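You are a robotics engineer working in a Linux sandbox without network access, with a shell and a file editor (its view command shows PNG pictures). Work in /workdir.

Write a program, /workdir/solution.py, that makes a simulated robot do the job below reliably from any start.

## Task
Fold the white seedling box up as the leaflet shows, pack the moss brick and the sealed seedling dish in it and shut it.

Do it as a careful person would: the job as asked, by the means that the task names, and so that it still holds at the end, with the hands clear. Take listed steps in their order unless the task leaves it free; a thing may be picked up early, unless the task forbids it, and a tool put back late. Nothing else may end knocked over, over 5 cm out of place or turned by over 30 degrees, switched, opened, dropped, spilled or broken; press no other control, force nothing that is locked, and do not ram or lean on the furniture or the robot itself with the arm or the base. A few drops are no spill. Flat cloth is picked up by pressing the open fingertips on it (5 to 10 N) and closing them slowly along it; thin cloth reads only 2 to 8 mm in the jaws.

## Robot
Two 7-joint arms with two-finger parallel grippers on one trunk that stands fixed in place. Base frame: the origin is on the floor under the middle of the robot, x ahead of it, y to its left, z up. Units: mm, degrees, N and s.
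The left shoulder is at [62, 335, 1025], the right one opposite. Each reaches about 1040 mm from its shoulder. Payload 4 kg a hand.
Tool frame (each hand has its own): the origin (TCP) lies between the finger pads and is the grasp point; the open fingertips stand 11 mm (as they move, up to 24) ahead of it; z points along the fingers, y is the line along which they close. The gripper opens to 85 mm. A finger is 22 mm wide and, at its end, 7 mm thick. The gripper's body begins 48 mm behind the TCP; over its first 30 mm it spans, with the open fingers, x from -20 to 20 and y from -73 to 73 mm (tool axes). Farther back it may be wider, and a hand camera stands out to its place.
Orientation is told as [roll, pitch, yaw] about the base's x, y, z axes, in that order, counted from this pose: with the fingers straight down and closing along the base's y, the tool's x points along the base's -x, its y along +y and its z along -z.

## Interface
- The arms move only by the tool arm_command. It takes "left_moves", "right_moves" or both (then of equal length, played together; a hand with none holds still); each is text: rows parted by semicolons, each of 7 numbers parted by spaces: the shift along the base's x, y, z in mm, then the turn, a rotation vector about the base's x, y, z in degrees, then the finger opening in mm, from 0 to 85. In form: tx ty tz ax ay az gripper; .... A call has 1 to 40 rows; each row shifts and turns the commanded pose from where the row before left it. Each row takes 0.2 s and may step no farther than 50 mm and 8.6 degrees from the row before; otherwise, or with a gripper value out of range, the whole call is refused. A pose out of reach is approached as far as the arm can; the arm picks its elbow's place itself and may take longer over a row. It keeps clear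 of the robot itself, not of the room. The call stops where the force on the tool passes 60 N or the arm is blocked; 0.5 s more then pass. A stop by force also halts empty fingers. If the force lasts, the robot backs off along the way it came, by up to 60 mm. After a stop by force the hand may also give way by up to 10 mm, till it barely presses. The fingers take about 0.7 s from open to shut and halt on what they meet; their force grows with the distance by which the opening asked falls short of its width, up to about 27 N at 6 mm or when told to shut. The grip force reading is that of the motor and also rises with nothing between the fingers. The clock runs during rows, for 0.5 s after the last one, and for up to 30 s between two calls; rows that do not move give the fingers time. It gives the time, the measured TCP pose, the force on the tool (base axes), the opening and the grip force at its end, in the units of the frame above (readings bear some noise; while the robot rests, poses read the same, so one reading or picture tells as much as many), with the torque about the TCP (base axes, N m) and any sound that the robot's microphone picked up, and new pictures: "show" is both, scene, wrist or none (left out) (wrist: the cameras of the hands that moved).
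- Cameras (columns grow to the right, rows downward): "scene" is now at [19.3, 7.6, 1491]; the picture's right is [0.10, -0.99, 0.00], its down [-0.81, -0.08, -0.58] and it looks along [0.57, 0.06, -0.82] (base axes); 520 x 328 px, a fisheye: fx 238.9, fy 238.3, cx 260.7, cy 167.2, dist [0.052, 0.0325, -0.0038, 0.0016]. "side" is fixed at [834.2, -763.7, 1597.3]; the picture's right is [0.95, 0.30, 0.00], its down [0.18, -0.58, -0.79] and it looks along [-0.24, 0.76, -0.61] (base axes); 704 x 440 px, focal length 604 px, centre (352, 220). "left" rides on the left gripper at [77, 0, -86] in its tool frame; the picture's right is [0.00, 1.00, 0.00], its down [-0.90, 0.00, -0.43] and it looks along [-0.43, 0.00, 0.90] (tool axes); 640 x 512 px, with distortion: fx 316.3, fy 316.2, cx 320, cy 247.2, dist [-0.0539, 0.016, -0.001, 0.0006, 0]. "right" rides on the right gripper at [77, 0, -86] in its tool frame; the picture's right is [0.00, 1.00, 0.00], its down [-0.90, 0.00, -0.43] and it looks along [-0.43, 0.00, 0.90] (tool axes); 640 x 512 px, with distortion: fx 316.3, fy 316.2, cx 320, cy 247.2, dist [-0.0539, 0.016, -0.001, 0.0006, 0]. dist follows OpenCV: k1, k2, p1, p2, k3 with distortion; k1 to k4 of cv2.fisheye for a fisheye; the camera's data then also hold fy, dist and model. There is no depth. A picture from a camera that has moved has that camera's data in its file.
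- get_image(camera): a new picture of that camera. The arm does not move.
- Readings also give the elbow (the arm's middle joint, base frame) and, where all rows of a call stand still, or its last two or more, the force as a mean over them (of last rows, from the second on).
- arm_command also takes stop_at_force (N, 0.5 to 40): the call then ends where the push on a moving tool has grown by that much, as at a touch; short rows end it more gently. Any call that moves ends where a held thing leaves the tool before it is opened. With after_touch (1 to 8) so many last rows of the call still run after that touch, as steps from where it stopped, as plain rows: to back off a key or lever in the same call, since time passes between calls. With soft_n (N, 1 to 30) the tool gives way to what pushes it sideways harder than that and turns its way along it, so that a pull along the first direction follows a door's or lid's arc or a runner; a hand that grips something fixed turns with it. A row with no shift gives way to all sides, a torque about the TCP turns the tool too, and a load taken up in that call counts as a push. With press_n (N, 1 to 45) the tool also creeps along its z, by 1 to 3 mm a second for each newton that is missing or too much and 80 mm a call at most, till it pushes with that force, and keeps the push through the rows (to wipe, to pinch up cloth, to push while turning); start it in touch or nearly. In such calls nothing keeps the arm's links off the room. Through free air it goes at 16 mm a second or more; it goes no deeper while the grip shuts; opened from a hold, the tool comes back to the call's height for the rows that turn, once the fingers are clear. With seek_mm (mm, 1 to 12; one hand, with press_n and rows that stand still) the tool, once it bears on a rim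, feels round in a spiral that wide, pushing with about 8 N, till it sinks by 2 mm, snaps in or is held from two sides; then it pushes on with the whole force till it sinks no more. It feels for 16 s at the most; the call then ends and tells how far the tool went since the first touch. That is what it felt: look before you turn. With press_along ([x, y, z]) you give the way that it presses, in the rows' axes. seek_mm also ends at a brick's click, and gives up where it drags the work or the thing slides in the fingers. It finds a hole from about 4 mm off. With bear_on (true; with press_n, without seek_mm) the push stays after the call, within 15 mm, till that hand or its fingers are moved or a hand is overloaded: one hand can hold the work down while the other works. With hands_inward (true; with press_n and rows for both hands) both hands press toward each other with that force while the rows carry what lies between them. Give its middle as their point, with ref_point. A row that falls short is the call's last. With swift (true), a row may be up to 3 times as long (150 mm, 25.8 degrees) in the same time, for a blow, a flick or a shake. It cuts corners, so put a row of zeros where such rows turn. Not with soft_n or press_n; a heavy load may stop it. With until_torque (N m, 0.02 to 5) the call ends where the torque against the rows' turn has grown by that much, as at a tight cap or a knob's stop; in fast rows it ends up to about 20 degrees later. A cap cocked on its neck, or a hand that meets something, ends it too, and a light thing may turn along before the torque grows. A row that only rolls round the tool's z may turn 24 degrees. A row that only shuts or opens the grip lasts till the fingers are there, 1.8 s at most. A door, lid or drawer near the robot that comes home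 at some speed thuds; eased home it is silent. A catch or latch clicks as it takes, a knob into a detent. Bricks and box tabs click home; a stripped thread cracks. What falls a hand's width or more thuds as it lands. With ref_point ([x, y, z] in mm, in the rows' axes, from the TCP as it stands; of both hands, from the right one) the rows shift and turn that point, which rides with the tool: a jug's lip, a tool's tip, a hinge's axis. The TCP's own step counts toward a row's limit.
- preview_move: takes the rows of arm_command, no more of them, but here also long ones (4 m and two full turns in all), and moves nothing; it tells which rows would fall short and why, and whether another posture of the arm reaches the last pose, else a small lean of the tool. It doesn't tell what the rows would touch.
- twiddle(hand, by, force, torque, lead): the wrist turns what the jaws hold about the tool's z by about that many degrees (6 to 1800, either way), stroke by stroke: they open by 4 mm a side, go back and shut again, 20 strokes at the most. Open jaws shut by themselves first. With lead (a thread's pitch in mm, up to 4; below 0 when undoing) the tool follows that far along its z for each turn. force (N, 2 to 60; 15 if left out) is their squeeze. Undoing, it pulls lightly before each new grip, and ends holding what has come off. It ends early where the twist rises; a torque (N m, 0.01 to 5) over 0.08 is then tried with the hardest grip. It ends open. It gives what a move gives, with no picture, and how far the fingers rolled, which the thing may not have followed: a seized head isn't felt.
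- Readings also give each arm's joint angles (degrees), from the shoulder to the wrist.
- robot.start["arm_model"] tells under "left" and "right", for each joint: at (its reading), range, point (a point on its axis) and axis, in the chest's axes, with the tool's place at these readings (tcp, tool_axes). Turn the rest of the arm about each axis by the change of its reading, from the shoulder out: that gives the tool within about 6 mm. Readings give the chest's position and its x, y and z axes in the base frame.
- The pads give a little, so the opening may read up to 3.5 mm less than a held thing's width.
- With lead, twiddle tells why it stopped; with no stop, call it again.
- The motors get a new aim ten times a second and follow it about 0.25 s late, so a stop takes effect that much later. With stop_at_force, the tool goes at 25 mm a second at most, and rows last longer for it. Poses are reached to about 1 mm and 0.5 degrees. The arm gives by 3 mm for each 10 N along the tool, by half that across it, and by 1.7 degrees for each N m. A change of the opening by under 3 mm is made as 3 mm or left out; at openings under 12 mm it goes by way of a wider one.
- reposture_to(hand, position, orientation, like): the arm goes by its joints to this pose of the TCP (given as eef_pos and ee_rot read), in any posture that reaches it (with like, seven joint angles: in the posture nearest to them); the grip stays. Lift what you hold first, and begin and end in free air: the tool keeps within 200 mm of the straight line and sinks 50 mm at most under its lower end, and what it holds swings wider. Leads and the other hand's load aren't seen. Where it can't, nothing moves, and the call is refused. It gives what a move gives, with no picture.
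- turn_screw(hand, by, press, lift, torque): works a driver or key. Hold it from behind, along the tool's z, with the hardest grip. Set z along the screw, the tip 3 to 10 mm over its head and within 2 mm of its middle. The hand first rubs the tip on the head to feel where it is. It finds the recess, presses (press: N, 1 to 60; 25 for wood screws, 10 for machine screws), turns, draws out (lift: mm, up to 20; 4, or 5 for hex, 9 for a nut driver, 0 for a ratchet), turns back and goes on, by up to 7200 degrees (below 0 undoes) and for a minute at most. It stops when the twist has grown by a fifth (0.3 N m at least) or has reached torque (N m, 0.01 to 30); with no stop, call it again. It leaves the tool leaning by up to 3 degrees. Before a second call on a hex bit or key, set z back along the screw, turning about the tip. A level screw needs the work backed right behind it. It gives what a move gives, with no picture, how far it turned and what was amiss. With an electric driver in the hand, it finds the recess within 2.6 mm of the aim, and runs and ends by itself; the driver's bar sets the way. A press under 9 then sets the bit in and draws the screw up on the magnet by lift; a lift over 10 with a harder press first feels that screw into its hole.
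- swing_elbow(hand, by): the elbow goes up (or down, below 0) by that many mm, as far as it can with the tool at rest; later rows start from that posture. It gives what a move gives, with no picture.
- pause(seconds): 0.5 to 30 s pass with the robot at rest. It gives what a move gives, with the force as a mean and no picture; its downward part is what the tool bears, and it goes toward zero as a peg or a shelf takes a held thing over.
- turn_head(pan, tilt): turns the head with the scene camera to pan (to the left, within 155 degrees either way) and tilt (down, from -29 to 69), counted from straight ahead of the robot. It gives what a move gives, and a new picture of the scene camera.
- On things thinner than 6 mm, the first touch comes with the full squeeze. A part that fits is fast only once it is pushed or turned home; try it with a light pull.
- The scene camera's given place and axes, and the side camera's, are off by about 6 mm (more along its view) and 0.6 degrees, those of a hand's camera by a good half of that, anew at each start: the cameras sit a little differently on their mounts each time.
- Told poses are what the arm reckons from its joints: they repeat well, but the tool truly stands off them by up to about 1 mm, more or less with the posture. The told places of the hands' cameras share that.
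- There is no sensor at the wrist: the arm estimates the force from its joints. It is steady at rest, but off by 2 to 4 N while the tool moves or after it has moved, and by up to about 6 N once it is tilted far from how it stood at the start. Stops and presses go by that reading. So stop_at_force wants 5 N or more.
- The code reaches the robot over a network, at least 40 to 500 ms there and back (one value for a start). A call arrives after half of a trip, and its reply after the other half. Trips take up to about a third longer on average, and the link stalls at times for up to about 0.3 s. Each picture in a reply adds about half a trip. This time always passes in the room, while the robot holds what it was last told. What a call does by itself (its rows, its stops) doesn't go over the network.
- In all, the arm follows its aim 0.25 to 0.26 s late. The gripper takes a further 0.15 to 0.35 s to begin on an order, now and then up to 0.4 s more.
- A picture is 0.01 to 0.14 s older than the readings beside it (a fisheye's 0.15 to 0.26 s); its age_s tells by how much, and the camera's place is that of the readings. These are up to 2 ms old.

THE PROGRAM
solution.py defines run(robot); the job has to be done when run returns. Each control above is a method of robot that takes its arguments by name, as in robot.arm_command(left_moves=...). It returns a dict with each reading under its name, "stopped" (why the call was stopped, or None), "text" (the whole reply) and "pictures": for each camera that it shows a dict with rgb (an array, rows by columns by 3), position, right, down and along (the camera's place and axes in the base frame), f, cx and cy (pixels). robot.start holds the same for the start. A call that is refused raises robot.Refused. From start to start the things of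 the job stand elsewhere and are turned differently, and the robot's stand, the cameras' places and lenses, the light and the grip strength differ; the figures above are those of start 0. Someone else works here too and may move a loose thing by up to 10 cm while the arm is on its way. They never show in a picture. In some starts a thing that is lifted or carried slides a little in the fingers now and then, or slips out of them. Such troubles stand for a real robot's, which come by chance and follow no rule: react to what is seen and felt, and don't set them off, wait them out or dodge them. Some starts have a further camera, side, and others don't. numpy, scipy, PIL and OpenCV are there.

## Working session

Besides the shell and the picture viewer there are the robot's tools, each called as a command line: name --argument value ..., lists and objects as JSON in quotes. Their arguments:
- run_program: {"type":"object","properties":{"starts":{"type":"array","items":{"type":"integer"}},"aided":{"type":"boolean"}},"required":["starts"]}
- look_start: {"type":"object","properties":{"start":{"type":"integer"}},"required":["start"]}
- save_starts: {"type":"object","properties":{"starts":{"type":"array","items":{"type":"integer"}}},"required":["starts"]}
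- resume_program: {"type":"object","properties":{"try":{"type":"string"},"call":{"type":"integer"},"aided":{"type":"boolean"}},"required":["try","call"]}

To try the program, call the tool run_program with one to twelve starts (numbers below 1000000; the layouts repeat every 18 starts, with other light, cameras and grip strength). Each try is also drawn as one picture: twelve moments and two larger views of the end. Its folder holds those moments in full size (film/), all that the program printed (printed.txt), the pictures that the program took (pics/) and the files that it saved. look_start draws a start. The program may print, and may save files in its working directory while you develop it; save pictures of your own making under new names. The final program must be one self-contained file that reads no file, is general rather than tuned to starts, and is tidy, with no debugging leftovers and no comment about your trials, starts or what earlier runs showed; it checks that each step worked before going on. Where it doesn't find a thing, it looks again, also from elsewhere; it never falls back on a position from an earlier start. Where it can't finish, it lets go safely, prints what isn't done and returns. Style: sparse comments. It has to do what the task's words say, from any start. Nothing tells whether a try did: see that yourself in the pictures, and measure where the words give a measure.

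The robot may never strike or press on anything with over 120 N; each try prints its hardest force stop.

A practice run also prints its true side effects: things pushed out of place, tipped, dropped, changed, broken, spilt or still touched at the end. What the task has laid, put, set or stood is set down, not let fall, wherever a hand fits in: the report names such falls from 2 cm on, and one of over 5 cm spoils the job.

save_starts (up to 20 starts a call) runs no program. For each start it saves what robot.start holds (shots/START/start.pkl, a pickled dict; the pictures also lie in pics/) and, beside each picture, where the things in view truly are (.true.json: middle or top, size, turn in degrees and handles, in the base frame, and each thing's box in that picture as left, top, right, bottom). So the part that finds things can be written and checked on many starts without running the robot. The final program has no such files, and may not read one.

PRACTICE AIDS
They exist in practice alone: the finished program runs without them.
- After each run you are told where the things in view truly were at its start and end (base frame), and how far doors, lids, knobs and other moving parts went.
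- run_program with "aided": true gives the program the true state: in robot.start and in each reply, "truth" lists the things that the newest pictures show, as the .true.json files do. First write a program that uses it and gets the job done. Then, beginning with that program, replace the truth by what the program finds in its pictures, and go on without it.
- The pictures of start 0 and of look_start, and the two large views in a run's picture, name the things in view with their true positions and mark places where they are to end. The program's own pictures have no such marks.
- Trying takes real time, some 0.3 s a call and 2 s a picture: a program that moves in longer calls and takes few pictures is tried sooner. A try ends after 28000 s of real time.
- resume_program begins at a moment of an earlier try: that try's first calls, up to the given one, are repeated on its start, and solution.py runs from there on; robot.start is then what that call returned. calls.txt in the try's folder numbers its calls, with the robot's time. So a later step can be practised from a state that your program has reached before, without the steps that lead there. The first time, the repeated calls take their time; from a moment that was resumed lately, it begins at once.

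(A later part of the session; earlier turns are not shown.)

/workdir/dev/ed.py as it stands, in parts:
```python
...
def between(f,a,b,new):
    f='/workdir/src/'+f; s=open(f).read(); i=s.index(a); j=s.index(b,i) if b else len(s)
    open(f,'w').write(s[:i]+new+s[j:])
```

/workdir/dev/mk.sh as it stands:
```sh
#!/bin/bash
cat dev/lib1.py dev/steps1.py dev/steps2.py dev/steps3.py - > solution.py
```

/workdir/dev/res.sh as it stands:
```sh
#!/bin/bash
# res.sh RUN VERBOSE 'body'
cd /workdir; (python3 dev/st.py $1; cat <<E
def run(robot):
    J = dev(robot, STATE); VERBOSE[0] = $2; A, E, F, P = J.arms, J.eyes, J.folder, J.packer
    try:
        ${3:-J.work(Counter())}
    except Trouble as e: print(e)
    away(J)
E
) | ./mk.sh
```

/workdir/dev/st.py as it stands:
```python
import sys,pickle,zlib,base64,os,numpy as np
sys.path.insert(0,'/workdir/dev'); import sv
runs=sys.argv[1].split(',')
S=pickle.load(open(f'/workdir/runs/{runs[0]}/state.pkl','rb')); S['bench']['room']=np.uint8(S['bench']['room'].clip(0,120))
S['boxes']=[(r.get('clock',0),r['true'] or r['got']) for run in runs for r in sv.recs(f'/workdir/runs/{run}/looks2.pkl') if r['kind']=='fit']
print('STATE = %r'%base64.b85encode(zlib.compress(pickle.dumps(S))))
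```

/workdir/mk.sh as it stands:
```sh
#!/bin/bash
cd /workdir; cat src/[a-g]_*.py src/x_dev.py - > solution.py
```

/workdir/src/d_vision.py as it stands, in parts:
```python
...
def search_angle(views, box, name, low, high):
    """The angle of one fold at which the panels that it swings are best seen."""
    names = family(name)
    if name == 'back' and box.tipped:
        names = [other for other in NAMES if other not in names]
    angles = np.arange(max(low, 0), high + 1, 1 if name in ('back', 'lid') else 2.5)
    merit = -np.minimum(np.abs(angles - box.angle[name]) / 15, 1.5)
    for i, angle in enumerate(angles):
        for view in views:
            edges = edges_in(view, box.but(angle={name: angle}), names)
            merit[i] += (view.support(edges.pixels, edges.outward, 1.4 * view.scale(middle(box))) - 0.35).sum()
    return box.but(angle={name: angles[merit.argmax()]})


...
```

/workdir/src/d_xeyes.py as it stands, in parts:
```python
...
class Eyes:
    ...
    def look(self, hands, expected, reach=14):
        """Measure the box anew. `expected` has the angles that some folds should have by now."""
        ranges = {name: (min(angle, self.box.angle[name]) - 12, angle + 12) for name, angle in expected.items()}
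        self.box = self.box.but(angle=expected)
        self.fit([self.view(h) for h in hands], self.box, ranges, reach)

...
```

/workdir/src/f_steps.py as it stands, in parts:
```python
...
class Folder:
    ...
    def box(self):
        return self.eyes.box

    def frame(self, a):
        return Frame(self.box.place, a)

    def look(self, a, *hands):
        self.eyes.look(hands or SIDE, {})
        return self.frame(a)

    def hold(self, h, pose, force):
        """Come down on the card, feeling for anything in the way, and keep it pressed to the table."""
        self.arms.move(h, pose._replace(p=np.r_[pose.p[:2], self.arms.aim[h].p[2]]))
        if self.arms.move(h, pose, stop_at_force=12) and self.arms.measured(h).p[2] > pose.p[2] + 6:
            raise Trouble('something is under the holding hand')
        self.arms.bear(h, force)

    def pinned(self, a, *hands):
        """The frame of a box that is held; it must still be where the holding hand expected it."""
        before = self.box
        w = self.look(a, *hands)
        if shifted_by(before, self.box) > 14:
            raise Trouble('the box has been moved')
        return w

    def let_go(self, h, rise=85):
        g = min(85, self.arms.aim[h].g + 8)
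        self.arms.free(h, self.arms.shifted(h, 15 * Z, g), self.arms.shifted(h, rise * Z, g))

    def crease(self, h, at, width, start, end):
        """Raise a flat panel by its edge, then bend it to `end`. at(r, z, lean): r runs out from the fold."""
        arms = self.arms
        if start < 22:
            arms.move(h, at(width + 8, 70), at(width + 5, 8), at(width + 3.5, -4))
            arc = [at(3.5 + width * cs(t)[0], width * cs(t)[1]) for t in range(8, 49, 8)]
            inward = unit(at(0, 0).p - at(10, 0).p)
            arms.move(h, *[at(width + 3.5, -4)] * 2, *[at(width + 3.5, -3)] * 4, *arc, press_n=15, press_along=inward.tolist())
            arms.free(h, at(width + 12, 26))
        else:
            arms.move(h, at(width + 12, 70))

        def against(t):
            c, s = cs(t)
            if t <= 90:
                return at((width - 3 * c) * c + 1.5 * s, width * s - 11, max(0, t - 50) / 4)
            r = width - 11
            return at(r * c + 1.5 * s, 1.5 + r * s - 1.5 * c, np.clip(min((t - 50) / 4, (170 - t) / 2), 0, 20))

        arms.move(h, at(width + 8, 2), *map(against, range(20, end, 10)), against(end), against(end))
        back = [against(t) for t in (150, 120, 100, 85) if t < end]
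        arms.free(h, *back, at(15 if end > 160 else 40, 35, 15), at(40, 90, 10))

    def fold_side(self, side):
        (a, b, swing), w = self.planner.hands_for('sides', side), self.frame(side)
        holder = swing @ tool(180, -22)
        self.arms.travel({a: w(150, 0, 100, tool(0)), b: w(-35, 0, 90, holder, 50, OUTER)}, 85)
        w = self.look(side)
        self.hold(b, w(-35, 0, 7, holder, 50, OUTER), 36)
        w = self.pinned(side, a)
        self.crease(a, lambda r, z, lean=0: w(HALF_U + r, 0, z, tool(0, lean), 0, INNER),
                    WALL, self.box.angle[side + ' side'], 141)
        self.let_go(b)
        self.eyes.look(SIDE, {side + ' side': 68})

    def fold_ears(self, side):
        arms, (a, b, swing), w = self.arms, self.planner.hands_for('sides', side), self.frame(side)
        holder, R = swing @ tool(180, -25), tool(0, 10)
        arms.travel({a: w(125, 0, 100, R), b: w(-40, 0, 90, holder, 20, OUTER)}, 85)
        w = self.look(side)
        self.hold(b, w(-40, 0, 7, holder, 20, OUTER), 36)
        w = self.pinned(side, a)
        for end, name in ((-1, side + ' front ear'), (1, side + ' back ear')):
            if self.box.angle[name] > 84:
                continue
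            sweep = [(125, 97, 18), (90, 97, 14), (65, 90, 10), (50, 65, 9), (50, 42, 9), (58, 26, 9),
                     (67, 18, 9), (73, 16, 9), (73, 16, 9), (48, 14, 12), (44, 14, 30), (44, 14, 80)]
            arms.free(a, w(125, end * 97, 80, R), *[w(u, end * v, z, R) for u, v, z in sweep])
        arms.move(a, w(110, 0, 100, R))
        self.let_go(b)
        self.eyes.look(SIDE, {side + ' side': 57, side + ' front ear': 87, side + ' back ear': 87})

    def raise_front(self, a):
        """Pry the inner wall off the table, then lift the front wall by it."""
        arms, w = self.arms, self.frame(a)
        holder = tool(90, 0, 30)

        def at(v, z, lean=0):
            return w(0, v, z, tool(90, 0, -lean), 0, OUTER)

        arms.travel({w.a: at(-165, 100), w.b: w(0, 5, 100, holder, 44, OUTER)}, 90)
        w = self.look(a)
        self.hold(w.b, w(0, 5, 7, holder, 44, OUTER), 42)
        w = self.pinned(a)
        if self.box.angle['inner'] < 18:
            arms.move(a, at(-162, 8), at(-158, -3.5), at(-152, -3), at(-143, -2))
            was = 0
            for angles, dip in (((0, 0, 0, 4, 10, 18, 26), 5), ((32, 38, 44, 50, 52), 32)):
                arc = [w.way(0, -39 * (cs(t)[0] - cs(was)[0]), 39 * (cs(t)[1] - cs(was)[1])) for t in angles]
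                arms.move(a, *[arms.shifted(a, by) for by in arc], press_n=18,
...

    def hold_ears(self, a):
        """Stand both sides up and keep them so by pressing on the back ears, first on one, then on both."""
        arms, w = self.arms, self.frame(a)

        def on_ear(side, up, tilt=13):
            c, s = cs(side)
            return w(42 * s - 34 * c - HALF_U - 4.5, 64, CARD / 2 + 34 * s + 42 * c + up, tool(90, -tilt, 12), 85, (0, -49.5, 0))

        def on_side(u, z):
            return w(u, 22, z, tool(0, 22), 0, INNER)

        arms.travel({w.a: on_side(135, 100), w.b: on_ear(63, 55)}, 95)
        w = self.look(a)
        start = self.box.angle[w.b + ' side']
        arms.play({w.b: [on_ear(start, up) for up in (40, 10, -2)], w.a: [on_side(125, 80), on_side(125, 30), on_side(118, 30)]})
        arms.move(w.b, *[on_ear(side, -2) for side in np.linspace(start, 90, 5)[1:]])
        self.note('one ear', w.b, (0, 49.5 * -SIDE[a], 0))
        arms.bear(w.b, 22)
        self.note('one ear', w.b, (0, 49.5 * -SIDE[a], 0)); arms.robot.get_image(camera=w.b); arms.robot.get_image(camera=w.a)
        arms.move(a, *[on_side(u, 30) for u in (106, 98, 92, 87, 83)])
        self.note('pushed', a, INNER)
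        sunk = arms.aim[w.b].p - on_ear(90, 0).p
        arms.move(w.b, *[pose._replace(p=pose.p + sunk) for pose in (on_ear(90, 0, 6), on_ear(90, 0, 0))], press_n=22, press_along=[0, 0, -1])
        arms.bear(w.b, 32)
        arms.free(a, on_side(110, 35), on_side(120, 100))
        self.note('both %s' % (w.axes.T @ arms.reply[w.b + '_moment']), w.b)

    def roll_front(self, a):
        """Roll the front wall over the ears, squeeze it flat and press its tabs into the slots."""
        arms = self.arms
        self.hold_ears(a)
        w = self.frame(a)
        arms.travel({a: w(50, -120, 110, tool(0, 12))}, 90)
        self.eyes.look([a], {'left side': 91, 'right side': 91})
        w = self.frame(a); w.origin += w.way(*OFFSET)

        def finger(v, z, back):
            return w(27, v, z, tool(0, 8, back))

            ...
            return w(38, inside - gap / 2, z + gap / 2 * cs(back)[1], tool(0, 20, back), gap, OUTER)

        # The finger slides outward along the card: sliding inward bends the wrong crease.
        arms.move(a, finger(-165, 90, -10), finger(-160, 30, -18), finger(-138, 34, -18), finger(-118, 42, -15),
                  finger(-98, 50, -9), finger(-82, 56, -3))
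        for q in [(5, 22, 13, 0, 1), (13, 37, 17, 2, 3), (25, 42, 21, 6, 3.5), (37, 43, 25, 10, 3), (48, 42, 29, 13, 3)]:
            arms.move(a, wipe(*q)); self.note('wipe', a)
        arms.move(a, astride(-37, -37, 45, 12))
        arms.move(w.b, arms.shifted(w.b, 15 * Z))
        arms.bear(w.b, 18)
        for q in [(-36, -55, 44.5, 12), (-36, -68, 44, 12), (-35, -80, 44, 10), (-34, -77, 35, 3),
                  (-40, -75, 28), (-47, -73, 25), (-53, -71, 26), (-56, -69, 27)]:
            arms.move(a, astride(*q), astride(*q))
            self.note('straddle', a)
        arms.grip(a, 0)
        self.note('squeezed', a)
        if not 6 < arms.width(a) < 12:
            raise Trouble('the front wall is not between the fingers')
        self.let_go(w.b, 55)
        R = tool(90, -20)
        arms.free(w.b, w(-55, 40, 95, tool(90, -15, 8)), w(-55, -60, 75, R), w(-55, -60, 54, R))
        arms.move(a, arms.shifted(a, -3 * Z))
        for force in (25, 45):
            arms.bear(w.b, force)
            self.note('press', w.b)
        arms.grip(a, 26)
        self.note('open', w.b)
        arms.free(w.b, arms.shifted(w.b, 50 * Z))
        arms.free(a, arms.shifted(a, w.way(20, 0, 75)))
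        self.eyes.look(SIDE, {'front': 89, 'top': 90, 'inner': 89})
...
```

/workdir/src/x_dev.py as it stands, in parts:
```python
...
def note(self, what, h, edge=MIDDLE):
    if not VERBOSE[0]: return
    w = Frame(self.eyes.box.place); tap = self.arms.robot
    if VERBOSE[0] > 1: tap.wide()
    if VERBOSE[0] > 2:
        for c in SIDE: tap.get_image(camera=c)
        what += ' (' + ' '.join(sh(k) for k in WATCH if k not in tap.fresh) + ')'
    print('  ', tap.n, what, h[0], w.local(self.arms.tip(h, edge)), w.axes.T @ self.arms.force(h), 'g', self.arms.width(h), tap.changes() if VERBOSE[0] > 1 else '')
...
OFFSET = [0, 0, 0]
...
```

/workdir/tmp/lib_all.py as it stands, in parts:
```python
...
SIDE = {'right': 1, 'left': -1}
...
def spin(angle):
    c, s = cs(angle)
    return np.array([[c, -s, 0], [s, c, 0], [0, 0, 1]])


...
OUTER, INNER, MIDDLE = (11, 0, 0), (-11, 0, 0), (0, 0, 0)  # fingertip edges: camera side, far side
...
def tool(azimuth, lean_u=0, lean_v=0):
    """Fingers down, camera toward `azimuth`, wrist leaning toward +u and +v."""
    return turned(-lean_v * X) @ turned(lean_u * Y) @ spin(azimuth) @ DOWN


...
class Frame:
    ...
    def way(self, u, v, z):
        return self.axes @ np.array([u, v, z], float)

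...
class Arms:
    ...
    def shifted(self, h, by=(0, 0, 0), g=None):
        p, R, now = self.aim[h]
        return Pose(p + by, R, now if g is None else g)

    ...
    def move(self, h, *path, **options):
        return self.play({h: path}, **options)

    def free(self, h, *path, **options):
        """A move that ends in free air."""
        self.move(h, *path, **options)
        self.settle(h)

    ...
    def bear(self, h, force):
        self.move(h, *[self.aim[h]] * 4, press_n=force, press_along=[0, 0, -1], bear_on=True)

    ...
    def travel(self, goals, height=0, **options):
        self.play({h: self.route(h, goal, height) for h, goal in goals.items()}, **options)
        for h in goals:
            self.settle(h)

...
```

View /workdir/tmp/a.png

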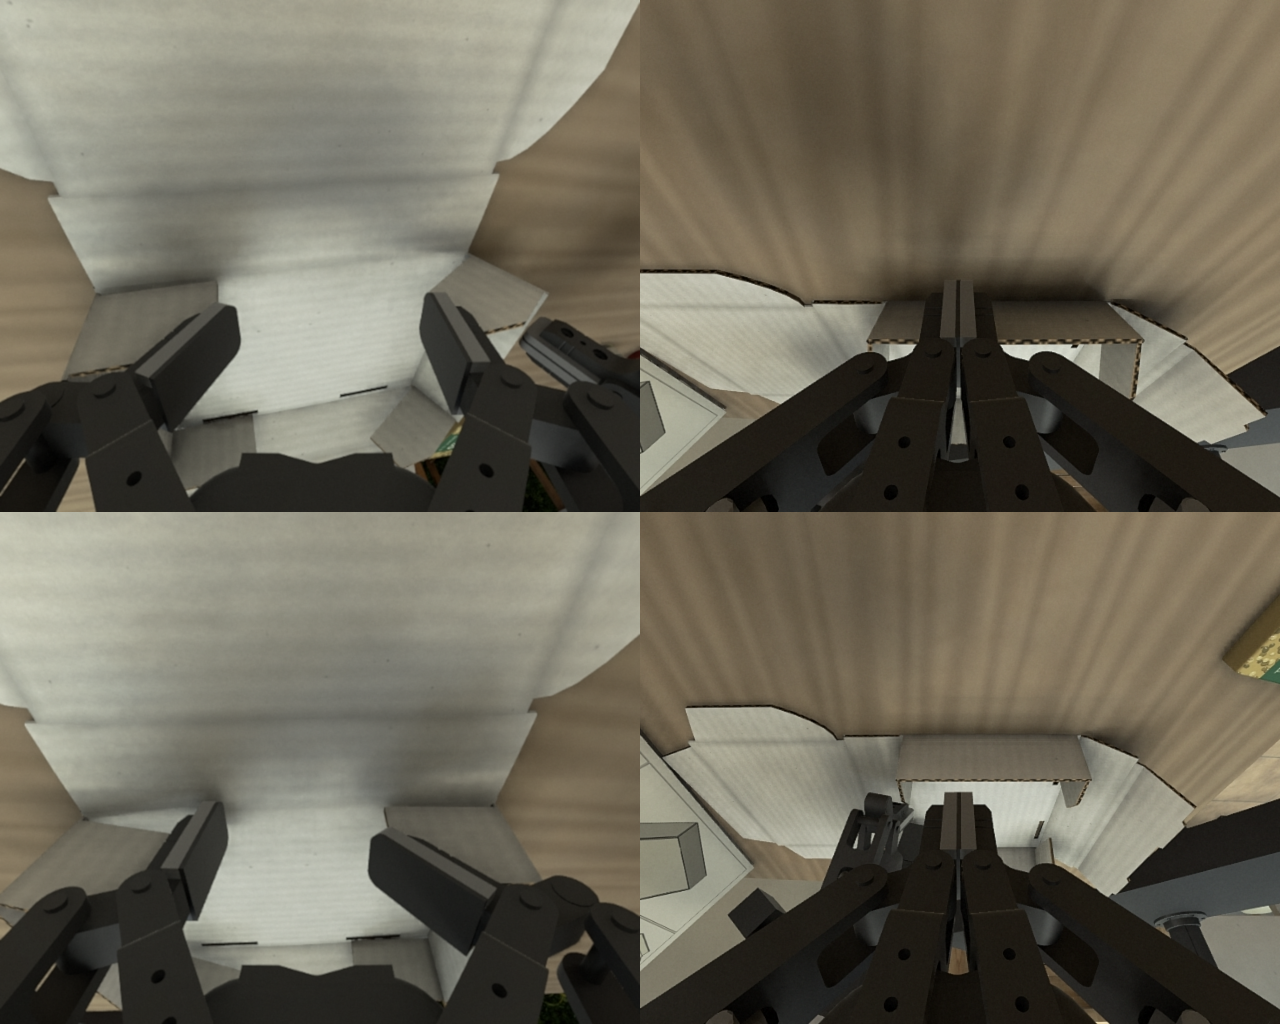

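```bash
cd /workdir; dev/res.sh 099_start33 2 "
        c0 = F.crease; F.crease = lambda h, at, width, start, end: c0(h, at, width, start, 170)
        m0 = A.move
        def move(h, *p, **k):
            if len(p) > 14 and not k:
                m0(h, *p[:-7])
                for q in p[-7:]: m0(h, q); F.note('c', h, INNER)
            else: return m0(h, *p, **k)
        A.move = move; F.fold_side('left')"
```

```text
(no output)
```

resume_program --try "runs/099_start33" --call 18 --aided true

```text
start 33: the program crashed; ended at 57 s after 0 calls; force stops 0; side effects: none; picture: runs/102_start33/film.png
truly, at the start (base frame, mm): white seedling box middle [420.0, 136.0, 741.0], turned -107.0 degrees; moss brick middle [512.0, -130.0, 748.0], turned -8.0 degrees; white seedling box inside top [421.0, 135.0, 743.0], turned -107.0 degrees; sealed seedling dish middle [668.0, -118.0, 748.0], turned 83.0 degrees; white seedling box left back ear middle [534.0, 212.0, 741.0], turned to 0.0 degrees (shut 90.0, open 0.0); white seedling box left side middle [452.0, 238.0, 741.0], turned to 0.0 degrees (shut 90.0, open 0.0); white seedling box back wall middle [503.0, 110.0, 741.0], turned to -0.0 degrees (shut 90.0, open 0.0); white seedling box left lid wing middle [613.0, 177.0, 741.0], turned to 0.0 degrees (shut 90.0, open 0.0); red vent plug middle [445.0, -235.0, 750.0], turned 90.0 degrees; white seedling box left front ear middle [367.0, 264.0, 741.0], turned to -0.0 degrees (shut 90.0, open 0.0); white seedling box lid middle [581.0, 85.0, 741.0], turned to -0.0 degrees (shut 90.0, open 0.0); white seedling box front wall middle [336.0, 162.0, 741.0], turned to -0.0 degrees (shut 90.0, open 0.0); red vent plug middle [445.0, -300.0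, 750.0], turned 90.0 degrees; white seedling box wall top middle [313.0, 169.0, 741.0], turned to -0.0 degrees (shut 90.0, open 0.0); clear dome middle [605.0, -290.0, 790.0], turned -90.0 degrees; white seedling box right back ear middle [470.0, 8.0, 741.0], turned to 0.0 degrees (shut 90.0, open 0.0)
truly, at the end (base frame, mm): white seedling box middle [420.0, 136.0, 741.0], turned -107.0 degrees; moss brick middle [512.0, -130.0, 748.0], turned -8.0 degrees; white seedling box inside top [421.0, 135.0, 743.0], turned -107.0 degrees; sealed seedling dish middle [668.0, -118.0, 748.0], turned 83.0 degrees; orange float middle [405.0, -370.0, 773.0], turned 90.0 degrees; black gauge tube middle [475.0, -370.0, 762.0], turned 90.0 degrees; red vent plug middle [445.0, -300.0, 750.0], turned 90.0 degrees; white seedling box left front ear middle [367.0, 264.0, 741.0], turned to -0.0 degrees (shut 90.0, open 0.0); red vent plug middle [445.0, -235.0, 750.0], turned 90.0 degrees; clear dome middle [605.0, -290.0, 790.0], turned -90.0 degrees; white seedling box left side middle [452.0, 238.0, 741.0], turned to 0.0 degrees (shut 90.0, open 0.0); green water tray middle [525.0, -540.0, 757.0], turned -90.0 degrees; white seedling box left back ear middle [534.0, 212.0, 741.0], turned to 0.0 degrees (shut 90.0, open 0.0); white seedling box front wall middle [336.0, 162.0, 741.0], turned to -0.0 degrees (shut 90.0, open 0.0); white seedling box wall top middle [313.0, 169.0, 741.0], turned to -0.0 degrees (shut 90.0, open 0.0); white seedling box inner wall middle [291.0, 176.0, 741.0], turned to -0.0 degrees (shut 90.0, open 0.0)
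truly, parts that move: white seedling box left back ear turns from 90 (shut) to 0 (open) degrees: 0 at the start, 0 to 0 on the way, 0 at the end; white seedling box left side turns from 90 (shut) to 0 (open) degrees: 0 at the start, 0 to 0 on the way, 0 at the end; white seedling box back wall turns from 90 (shut) to 0 (open) degrees: -0 at the start, -0 to -0 on the way, -0 at the end; white seedling box left lid wing turns from 90 (shut) to 0 (open) degrees: 0 at the start, 0 to 0 on the way, 0 at the end; white seedling box left front ear turns from 90 (shut) to 0 (open) degrees: -0 at the start, -0 to -0 on the way, -0 at the end; white seedling box lid turns from 90 (shut) to 0 (open) degrees: -0 at the start, -0 to -0 on the way, -0 at the end; white seedling box front wall turns from 90 (shut) to 0 (open) degrees: -0 at the start, -0 to -0 on the way, -0 at the end; white seedling box wall top turns from 90 (shut) to 0 (open) degrees: -0 at the start, -0 to -0 on the way, -0 at the end
Traceback (most recent call last):
  File "solution.py", line 1926, in run
    J = dev(robot, STATE); VERBOSE[0] = 2; A, E, F, P = J.arms, J.eyes, J.folder, J.packer
  File "solution.py", line 1915, in dev
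    E.box = Box(*past[-1])
                 ~~~~^^^^
IndexError: list index out of range
```

```bash
cd /workdir; sed -i 's/E.box = Box(\*past\[-1\])/E.box = Box(*(past or [S["boxes"][0][1]])[-1])/' src/x_dev.py solution.py
```

```text
(no output)
```

resume_program --try "runs/099_start33" --call 18 --aided true

```text
start 33: the program ran to its end; ended at 95 s after 31 calls; force stops 0; side effects: none; picture: runs/103_start33/film.png
truly, at the start (base frame, mm): white seedling box middle [420.0, 136.0, 741.0], turned -107.0 degrees; moss brick middle [512.0, -130.0, 748.0], turned -8.0 degrees; white seedling box inside top [421.0, 135.0, 743.0], turned -107.0 degrees; sealed seedling dish middle [668.0, -118.0, 748.0], turned 83.0 degrees; white seedling box left back ear middle [534.0, 212.0, 741.0], turned to 0.0 degrees (shut 90.0, open 0.0); white seedling box left side middle [452.0, 238.0, 741.0], turned to 0.0 degrees (shut 90.0, open 0.0); white seedling box back wall middle [503.0, 110.0, 741.0], turned to -0.0 degrees (shut 90.0, open 0.0); white seedling box left lid wing middle [613.0, 177.0, 741.0], turned to 0.0 degrees (shut 90.0, open 0.0); red vent plug middle [445.0, -235.0, 750.0], turned 90.0 degrees; white seedling box left front ear middle [367.0, 264.0, 741.0], turned to -0.0 degrees (shut 90.0, open 0.0); white seedling box lid middle [581.0, 85.0, 741.0], turned to -0.0 degrees (shut 90.0, open 0.0); white seedling box front wall middle [336.0, 162.0, 741.0], turned to -0.0 degrees (shut 90.0, open 0.0); red vent plug middle [445.0, -300.0, 750.0], turned 90.0 degrees; white seedling box wall top middle [313.0, 169.0, 741.0], turned to -0.0 degrees (shut 90.0, open 0.0); clear dome middle [605.0, -290.0, 790.0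], turned -90.0 degrees; white seedling box right back ear middle [470.0, 8.0, 741.0], turned to 0.0 degrees (shut 90.0, open 0.0)
truly, at the end (base frame, mm): white seedling box middle [421.0, 137.0, 741.0], turned -107.0 degrees; moss brick middle [512.0, -130.0, 748.0], turned -8.0 degrees; white seedling box inside top [423.0, 136.0, 743.0], turned -107.0 degrees; sealed seedling dish middle [668.0, -118.0, 748.0], turned 83.0 degrees; white seedling box left side middle [447.0, 220.0, 762.0], turned to 87.0 degrees (shut 90.0, open 0.0); white seedling box right side middle [389.0, 35.0, 742.0], turned to 0.1 degrees (shut 90.0, open 0.0); white seedling box front wall middle [338.0, 163.0, 742.0], turned to 0.0 degrees (shut 90.0, open 0.0); white seedling box left front ear middle [371.0, 259.0, 761.0], turned to -32.6 degrees (shut 90.0, open 0.0); white seedling box left back ear middle [530.0, 207.0, 761.0], turned to -32.7 degrees (shut 90.0, open 0.0); white seedling box back wall middle [504.0, 111.0, 742.0], turned to 0.0 degrees (shut 90.0, open 0.0); white seedling box right front ear middle [304.0, 61.0, 742.0], turned to 0.0 degrees (shut 90.0, open 0.0); white seedling box wall top middle [315.0, 170.0, 742.0], turned to -0.0 degrees (shut 90.0, open 0.0); white seedling box right back ear middle [471.0, 9.0, 742.0], turned to 0.1 degrees (shut 90.0, open 0.0); white seedling box inner wall middle [293.0, 177.0, 742.0], turned to -0.0 degrees (shut 90.0, open 0.0); white seedling box lid middle [582.0, 86.0, 742.0], turned to -0.0 degrees (shut 90.0, open 0.0); white seedling box right lid wing middle [556.0, -8.0, 742.0], turned to -0.0 degrees (shut 90.0, open 0.0)
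truly, parts that move: white seedling box left back ear turns from 90 (shut) to 0 (open) degrees: 0 at the start, -69.1 to 0.1 on the way, -32.7 at the end; white seedling box left side turns from 90 (shut) to 0 (open) degrees: 0 at the start, 0 to 158 on the way, 87 at the end; white seedling box back wall turns from 90 (shut) to 0 (open) degrees: -0 at the start, -0 to 0.2 on the way, 0 at the end; white seedling box left lid wing turns from 90 (shut) to 0 (open) degrees: 0 at the start, 0 to 0 on the way, -0 at the end; white seedling box left front ear turns from 90 (shut) to 0 (open) degrees: -0 at the start, -69.2 to -0 on the way, -32.6 at the end; white seedling box lid turns from 90 (shut) to 0 (open) degrees: -0 at the start, -0 to -0 on the way, -0 at the end; white seedling box front wall turns from 90 (shut) to 0 (open) degrees: -0 at the start, -0 to -0 on the way, 0 at the end; white seedling box wall top turns from 90 (shut) to 0 (open) degrees: -0 at the start, -0 to -0 on the way, -0 at the end
   4 @420,136,-107 
   14 c l [-74.3  -0.2  29.1] [-3.7 -0.2  2.2] g 0.0 ls 115
   16 c l [-69.4  -0.2  26.5] [-2.8  0.8  0.9] g 0.0 ls 125
   18 c l [-65.4   0.1  23.3] [-3.8  1.6  2.7] g 0.0 ls 135
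   20 c l [-64.1   0.3  21.6] [-5.5 -1.   7.3] g 0.0 lbe -8 lfe -8 ls 139
   22 c l [-62.4   0.4  19.5] [-7.6 -2.5 13.9] g 0.0 lbe -21 lfe -21 ls 144
   24 c l [-60.9   0.6  17. ] [-9.7 -1.7 19. ] g 0.0 lbe -39 lfe -39 ls 150
   26 c l [-58.7   0.6  13.2] [-5.  -1.  10.9] g 0.0 lbe -69 lfe -69 ls 158
   30 lbe -33 lfe -33 ls 87 | {'ls': (48, 87), 'lfe': (0, -33), 'lbe': (0, -33)}
```

```bash
cd /workdir; cp -r src dev/src_bak2; python3 - <<'E'
import sys; sys.path.insert(0,'dev'); from ed import *
between('f_steps.py','    def hold_ears(','    def roll_front(','')
between('f_steps.py','''        arms = self.arms
        self.hold_ears(a)''','        def finger(','''        arms, w = self.arms, self.frame(a)
        holder = spin(-50) @ tool(180, -25)
        arms.travel({a: w(50, -120, 110, tool(0, 12)), w.b: w(-30, 5, 100, holder, 24, OUTER)}, 90)
        w = self.look(a)
        self.hold(w.b, w(-30, 5, 7, holder, 24, OUTER), 36)
        w = self.pinned(a); w.origin += w.way(*OFFSET)

''')
sub('f_steps.py',"""        arms.move(w.b, arms.shifted(w.b, 15 * Z))
        arms.bear(w.b, 18)
""","",
"""        self.let_go(w.b, 55)
        R = tool(90, -20)
        arms.free(w.b, w(-55, 40, 95, tool(90, -15, 8)), w(-55, -60, 75, R), w(-55, -60, 54, R))
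""","""        self.let_go(w.b, 70)
        R = tool(90, -20)
        arms.free(w.b, w(-55, -60, 75, R), w(-55, -60, 54, R))
""",
"' side'], 141)","' side'], 172)","' side': 68})","' side': 88})",
"sweep = [(125, 97, 18), (90, 97, 14)","sweep = [(142, 95, 18), (90, 97, 14)","w(125, end * 97, 80, R)","w(142, end * 95, 80, R)",
"""        arms.move(a, w(110, 0, 100, R))
""","""            self.note('ear', a)
        arms.free(a, *[w(u, 0, z, R, 0, INNER) for u, z in ((112, 80), (112, 28), (95, 28), (85, 28), (85, 28), (100, 30), (110, 100))])
""","side + ' side': 57,","side + ' side': 88,")
sub('d_vision.py',"np.arange(max(low, 0), high + 1,","np.arange(max(low, -50 * ('ear' in name)), high + 1,")
sub('d_xeyes.py',"(min(angle, self.box.angle[name]) - 12, angle + 12)","(min(angle, self.box.angle[name]) - 12, max(angle, self.box.angle[name]) + 12)")
sub('f_steps.py',"self.eyes.look(SIDE, {side + ' side': 88})","self.eyes.look(SIDE, {side + ' side': 88, side + ' front ear': -33, side + ' back ear': -33})")
E
dev/res.sh 099_start33 2 "
        for s in SIDE: F.fold_side(s); J.arrange(TRAY)
        for s in SIDE: F.fold_ears(s)
        VERBOSE[0] = 0; F.raise_front('right'); VERBOSE[0] = 2; F.roll_front('right')"
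```

```text
(no output)
```

resume_program --try "runs/099_start33" --call 18 --aided true

```text
start 33: the program ran to its end; ended at 299 s after 139 calls; force stops 0; side effects: seedling box is still touched; seedling box front is still touched; seedling box roll is still touched; seedling box inner is still touched; picture: runs/104_start33/film.png
truly, at the start (base frame, mm): white seedling box middle [420.0, 136.0, 741.0], turned -107.0 degrees; moss brick middle [512.0, -130.0, 748.0], turned -8.0 degrees; white seedling box inside top [421.0, 135.0, 743.0], turned -107.0 degrees; sealed seedling dish middle [668.0, -118.0, 748.0], turned 83.0 degrees; white seedling box left back ear middle [534.0, 212.0, 741.0], turned to 0.0 degrees (shut 90.0, open 0.0); white seedling box left side middle [452.0, 238.0, 741.0], turned to 0.0 degrees (shut 90.0, open 0.0); white seedling box back wall middle [503.0, 110.0, 741.0], turned to -0.0 degrees (shut 90.0, open 0.0); white seedling box left lid wing middle [613.0, 177.0, 741.0], turned to 0.0 degrees (shut 90.0, open 0.0); red vent plug middle [445.0, -235.0, 750.0], turned 90.0 degrees; white seedling box left front ear middle [367.0, 264.0, 741.0], turned to -0.0 degrees (shut 90.0, open 0.0); white seedling box lid middle [581.0, 85.0, 741.0], turned to -0.0 degrees (shut 90.0, open 0.0); white seedling box front wall middle [336.0, 162.0, 741.0], turned to -0.0 degrees (shut 90.0, open 0.0); red vent plug middle [445.0, -300.0, 750.0], turned 90.0 degrees; white seedling box wall top middle [313.0, 169.0, 741.0], turned to -0.0 degrees (shut 90.0, open 0.0); clear dome middle [605.0, -290.0, 790.0], turned -90.0 degrees; white seedling box right back ear middle [470.0, 8.0, 741.0], turned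 to 0.0 degrees (shut 90.0, open 0.0)
truly, at the end (base frame, mm): white seedling box middle [537.0, 117.0, 741.0], turned -85.0 degrees; moss brick middle [512.0, -130.0, 748.0], turned -8.0 degrees; white seedling box inside top [539.0, 117.0, 743.0], turned -85.0 degrees; sealed seedling dish middle [668.0, -118.0, 748.0], turned 83.0 degrees; white seedling box inner wall middle [486.0, 112.0, 797.0], turned to 64.5 degrees (shut 90.0, open 0.0); white seedling box wall top middle [467.0, 110.0, 786.0], turned to 8.7 degrees (shut 90.0, open 0.0); white seedling box right front ear middle [482.0, 40.0, 771.0], turned to 92.7 degrees (shut 90.0, open 0.0); white seedling box front wall middle [469.0, 110.0, 762.0], turned to 84.0 degrees (shut 90.0, open 0.0); white seedling box left side middle [528.0, 211.0, 760.0], turned to 65.4 degrees (shut 90.0, open 0.0); white seedling box left back ear middle [595.0, 196.0, 770.0], turned to 85.7 degrees (shut 90.0, open 0.0); white seedling box left front ear middle [469.0, 182.0, 771.0], turned to 93.4 degrees (shut 90.0, open 0.0); white seedling box back wall middle [624.0, 125.0, 741.0], turned to 0.3 degrees (shut 90.0, open 0.0); white seedling box right side middle [546.0, 22.0, 760.0], turned to 66.1 degrees (shut 90.0, open 0.0); white seedling box right back ear middle [609.0, 50.0, 769.0], turned to 86.3 degrees (shut 90.0, open 0.0); white seedling box lid middle [706.0, 133.0, 742.0], turned to -0.2 degrees (shut 90.0, open 0.0); white seedling box left lid wing middle [699.0, 230.0, 742.0], turned to -0.0 degrees (shut 90.0, open 0.0)
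truly, parts that move: white seedling box left back ear turns from 90 (shut) to 0 (open) degrees: 0 at the start, -31.5 to 85.8 on the way, 85.7 at the end; white seedling box left side turns from 90 (shut) to 0 (open) degrees: 0 at the start, 0 to 148.5 on the way, 65.4 at the end; white seedling box back wall turns from 90 (shut) to 0 (open) degrees: -0 at the start, -0 to 0.3 on the way, 0.3 at the end; white seedling box left lid wing turns from 90 (shut) to 0 (open) degrees: 0 at the start, 0 to 0 on the way, -0 at the end; white seedling box left front ear turns from 90 (shut) to 0 (open) degrees: -0 at the start, -31.6 to 139.2 on the way, 93.4 at the end; white seedling box lid turns from 90 (shut) to 0 (open) degrees: -0 at the start, -0.2 to -0 on the way, -0.2 at the end; white seedling box front wall turns from 90 (shut) to 0 (open) degrees: -0 at the start, -0.2 to 102.6 on the way, 84 at the end; white seedling box wall top turns from 90 (shut) to 0 (open) degrees: -0 at the start, -0 to 13.4 on the way, 8.7 at the end
   5 @420,136,-107 
   17 rbe -22 rfe -22 rs 78 | {'rs': (47, 78), 'rfe': (5, -22), 'rbe': (-5, -22)}
   27 @529,117,-85 
   42 lbe -19 lfe -19 ls 77 | {'ls': (48, 77), 'lfe': (3, -19), 'lbe': (5, -19)}
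   51 ear r [ 43.5 -13.2  80.9] [ 2.8  1.7 -3.3] g 0.0 rfe 87 rs 75
   53 ear r [43.9 14.8 79.1] [ 0.6 -0.  -1.8] g 0.0 rbe 86 rs 60
   57 rs 78
   66 ear l [-43.6 -14.8  79.9] [ 1.5 -0.3 -0.2] g 0.0 @531,118,-85 lfe 86 ls 72
   68 ear l [-43.3  14.   80.7] [ 1.8 -0.4 -0.1] g 0.0 lbe 86 ls 68
   72 ls 78
   85 @535,118,-85 INN 21
   100 FRO 38 TOP 2
   111 wipe r [ 26.8 -69.5  66.2] [-0.2 -2.6 -1.6] g 0.0 FRO 86 INN 26 lfe 89 TOP 5
   113 wipe r [ 27.1 -55.7  63.3] [-0.3 -4.1 -0.8] g 0.0 FRO 94 INN 32 lfe 106 rfe 106 TOP 9
   115 wipe r [ 26.9 -46.6  60.4] [-0.  -5.3  0.6] g 0.0 FRO 99 INN 37 lfe 128 ls 72 rfe 139 rs 76 TOP 13
   117 wipe r [ 26.4 -43.6  59.3] [  4.5 -10.1   7.1] g 0.0 FRO 101 lfe 133 ls 70 rfe 146 rs 74
   119 wipe r [ 26.5 -40.4  59.3] [  6.4 -19.7  18.3] g 0.0 @537,117,-85 lfe 139 rs 72
   122 straddle r [ 25.6 -41.3  56.5] [-1.6  2.1  9.7] g 20.5 FRO 99 INN 46 lfe 118 ls 68 rfe 121 rs 69
   124 straddle r [ 26.8 -50.8  53. ] [ 0.1 -1.   5.1] g 33.5 INN 43
   126 straddle r [ 27.4 -57.8  53.2] [ 1.5 -2.6  1. ] g 46.4 FRO 100 INN 41 lfe 122 ls 65 rfe 124 rs 66
   128 straddle r [ 26.7 -52.7  44.4] [-0.  -0.1  4.5] g 46.7 rfe 122
   130 straddle r [ 27.4 -52.9  36.9] [1.9 1.7 5.9] g 39.7 FRO 98 lfe 111 rfe 111
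   132 straddle r [ 27.3 -56.8  35.9] [ 0.9 -1.2  9. ] g 31.6 FRO 88 INN 60 lfe 98 rfe 98 TOP 9
   134 straddle r [ 27.4 -58.7  35.7] [ 1.  -0.9  7.2] g 31.6 FRO 86 INN 62 lfe 96 rfe 95
   136 straddle r [ 27.3 -59.8  35.6] [ 0.4 -0.8  5. ] g 31.6 
   138 squeezed r [ 27.5 -60.2  35.5] [ 0.7 -1.3  5.4] g 31.6 INN 64 lfe 93 rfe 93
the front wall is not between the fingers
```

```bash
cd /workdir; ls; wc -l src/*; cat mk.sh; cat dev/full.sh; cat dev/res.sh
```

```text
dev
mk.sh
pics
runs
shots
solution.py
src
start0
tmp
   59 src/a_base.py
  281 src/b_arms.py
  143 src/c_box.py
  258 src/d_vision.py
  156 src/d_wbench.py
  105 src/d_xeyes.py
  170 src/e_plan.py
  375 src/f_steps.py
  132 src/f_zpack.py
   96 src/g_job.py
  120 src/x_dev.py
 1895 total
#!/bin/bash
cd /workdir; cat src/[a-g]_*.py src/x_dev.py - > solution.py
#!/bin/bash
cd /workdir; ./mk.sh <<E
def run(robot):
    TRUST[0] = ${1:-False}; J = dev(robot); J.run(); ${2:-pass}
E
#!/bin/bash
# res.sh RUN VERBOSE 'body'
cd /workdir; (python3 dev/st.py $1; cat <<E
def run(robot):
    J = dev(robot, STATE); VERBOSE[0] = $2; A, E, F, P = J.arms, J.eyes, J.folder, J.packer
    try:
        ${3:-J.work(Counter())}
    except Trouble as e: print(e)
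    away(J)
E
) | ./mk.sh
```

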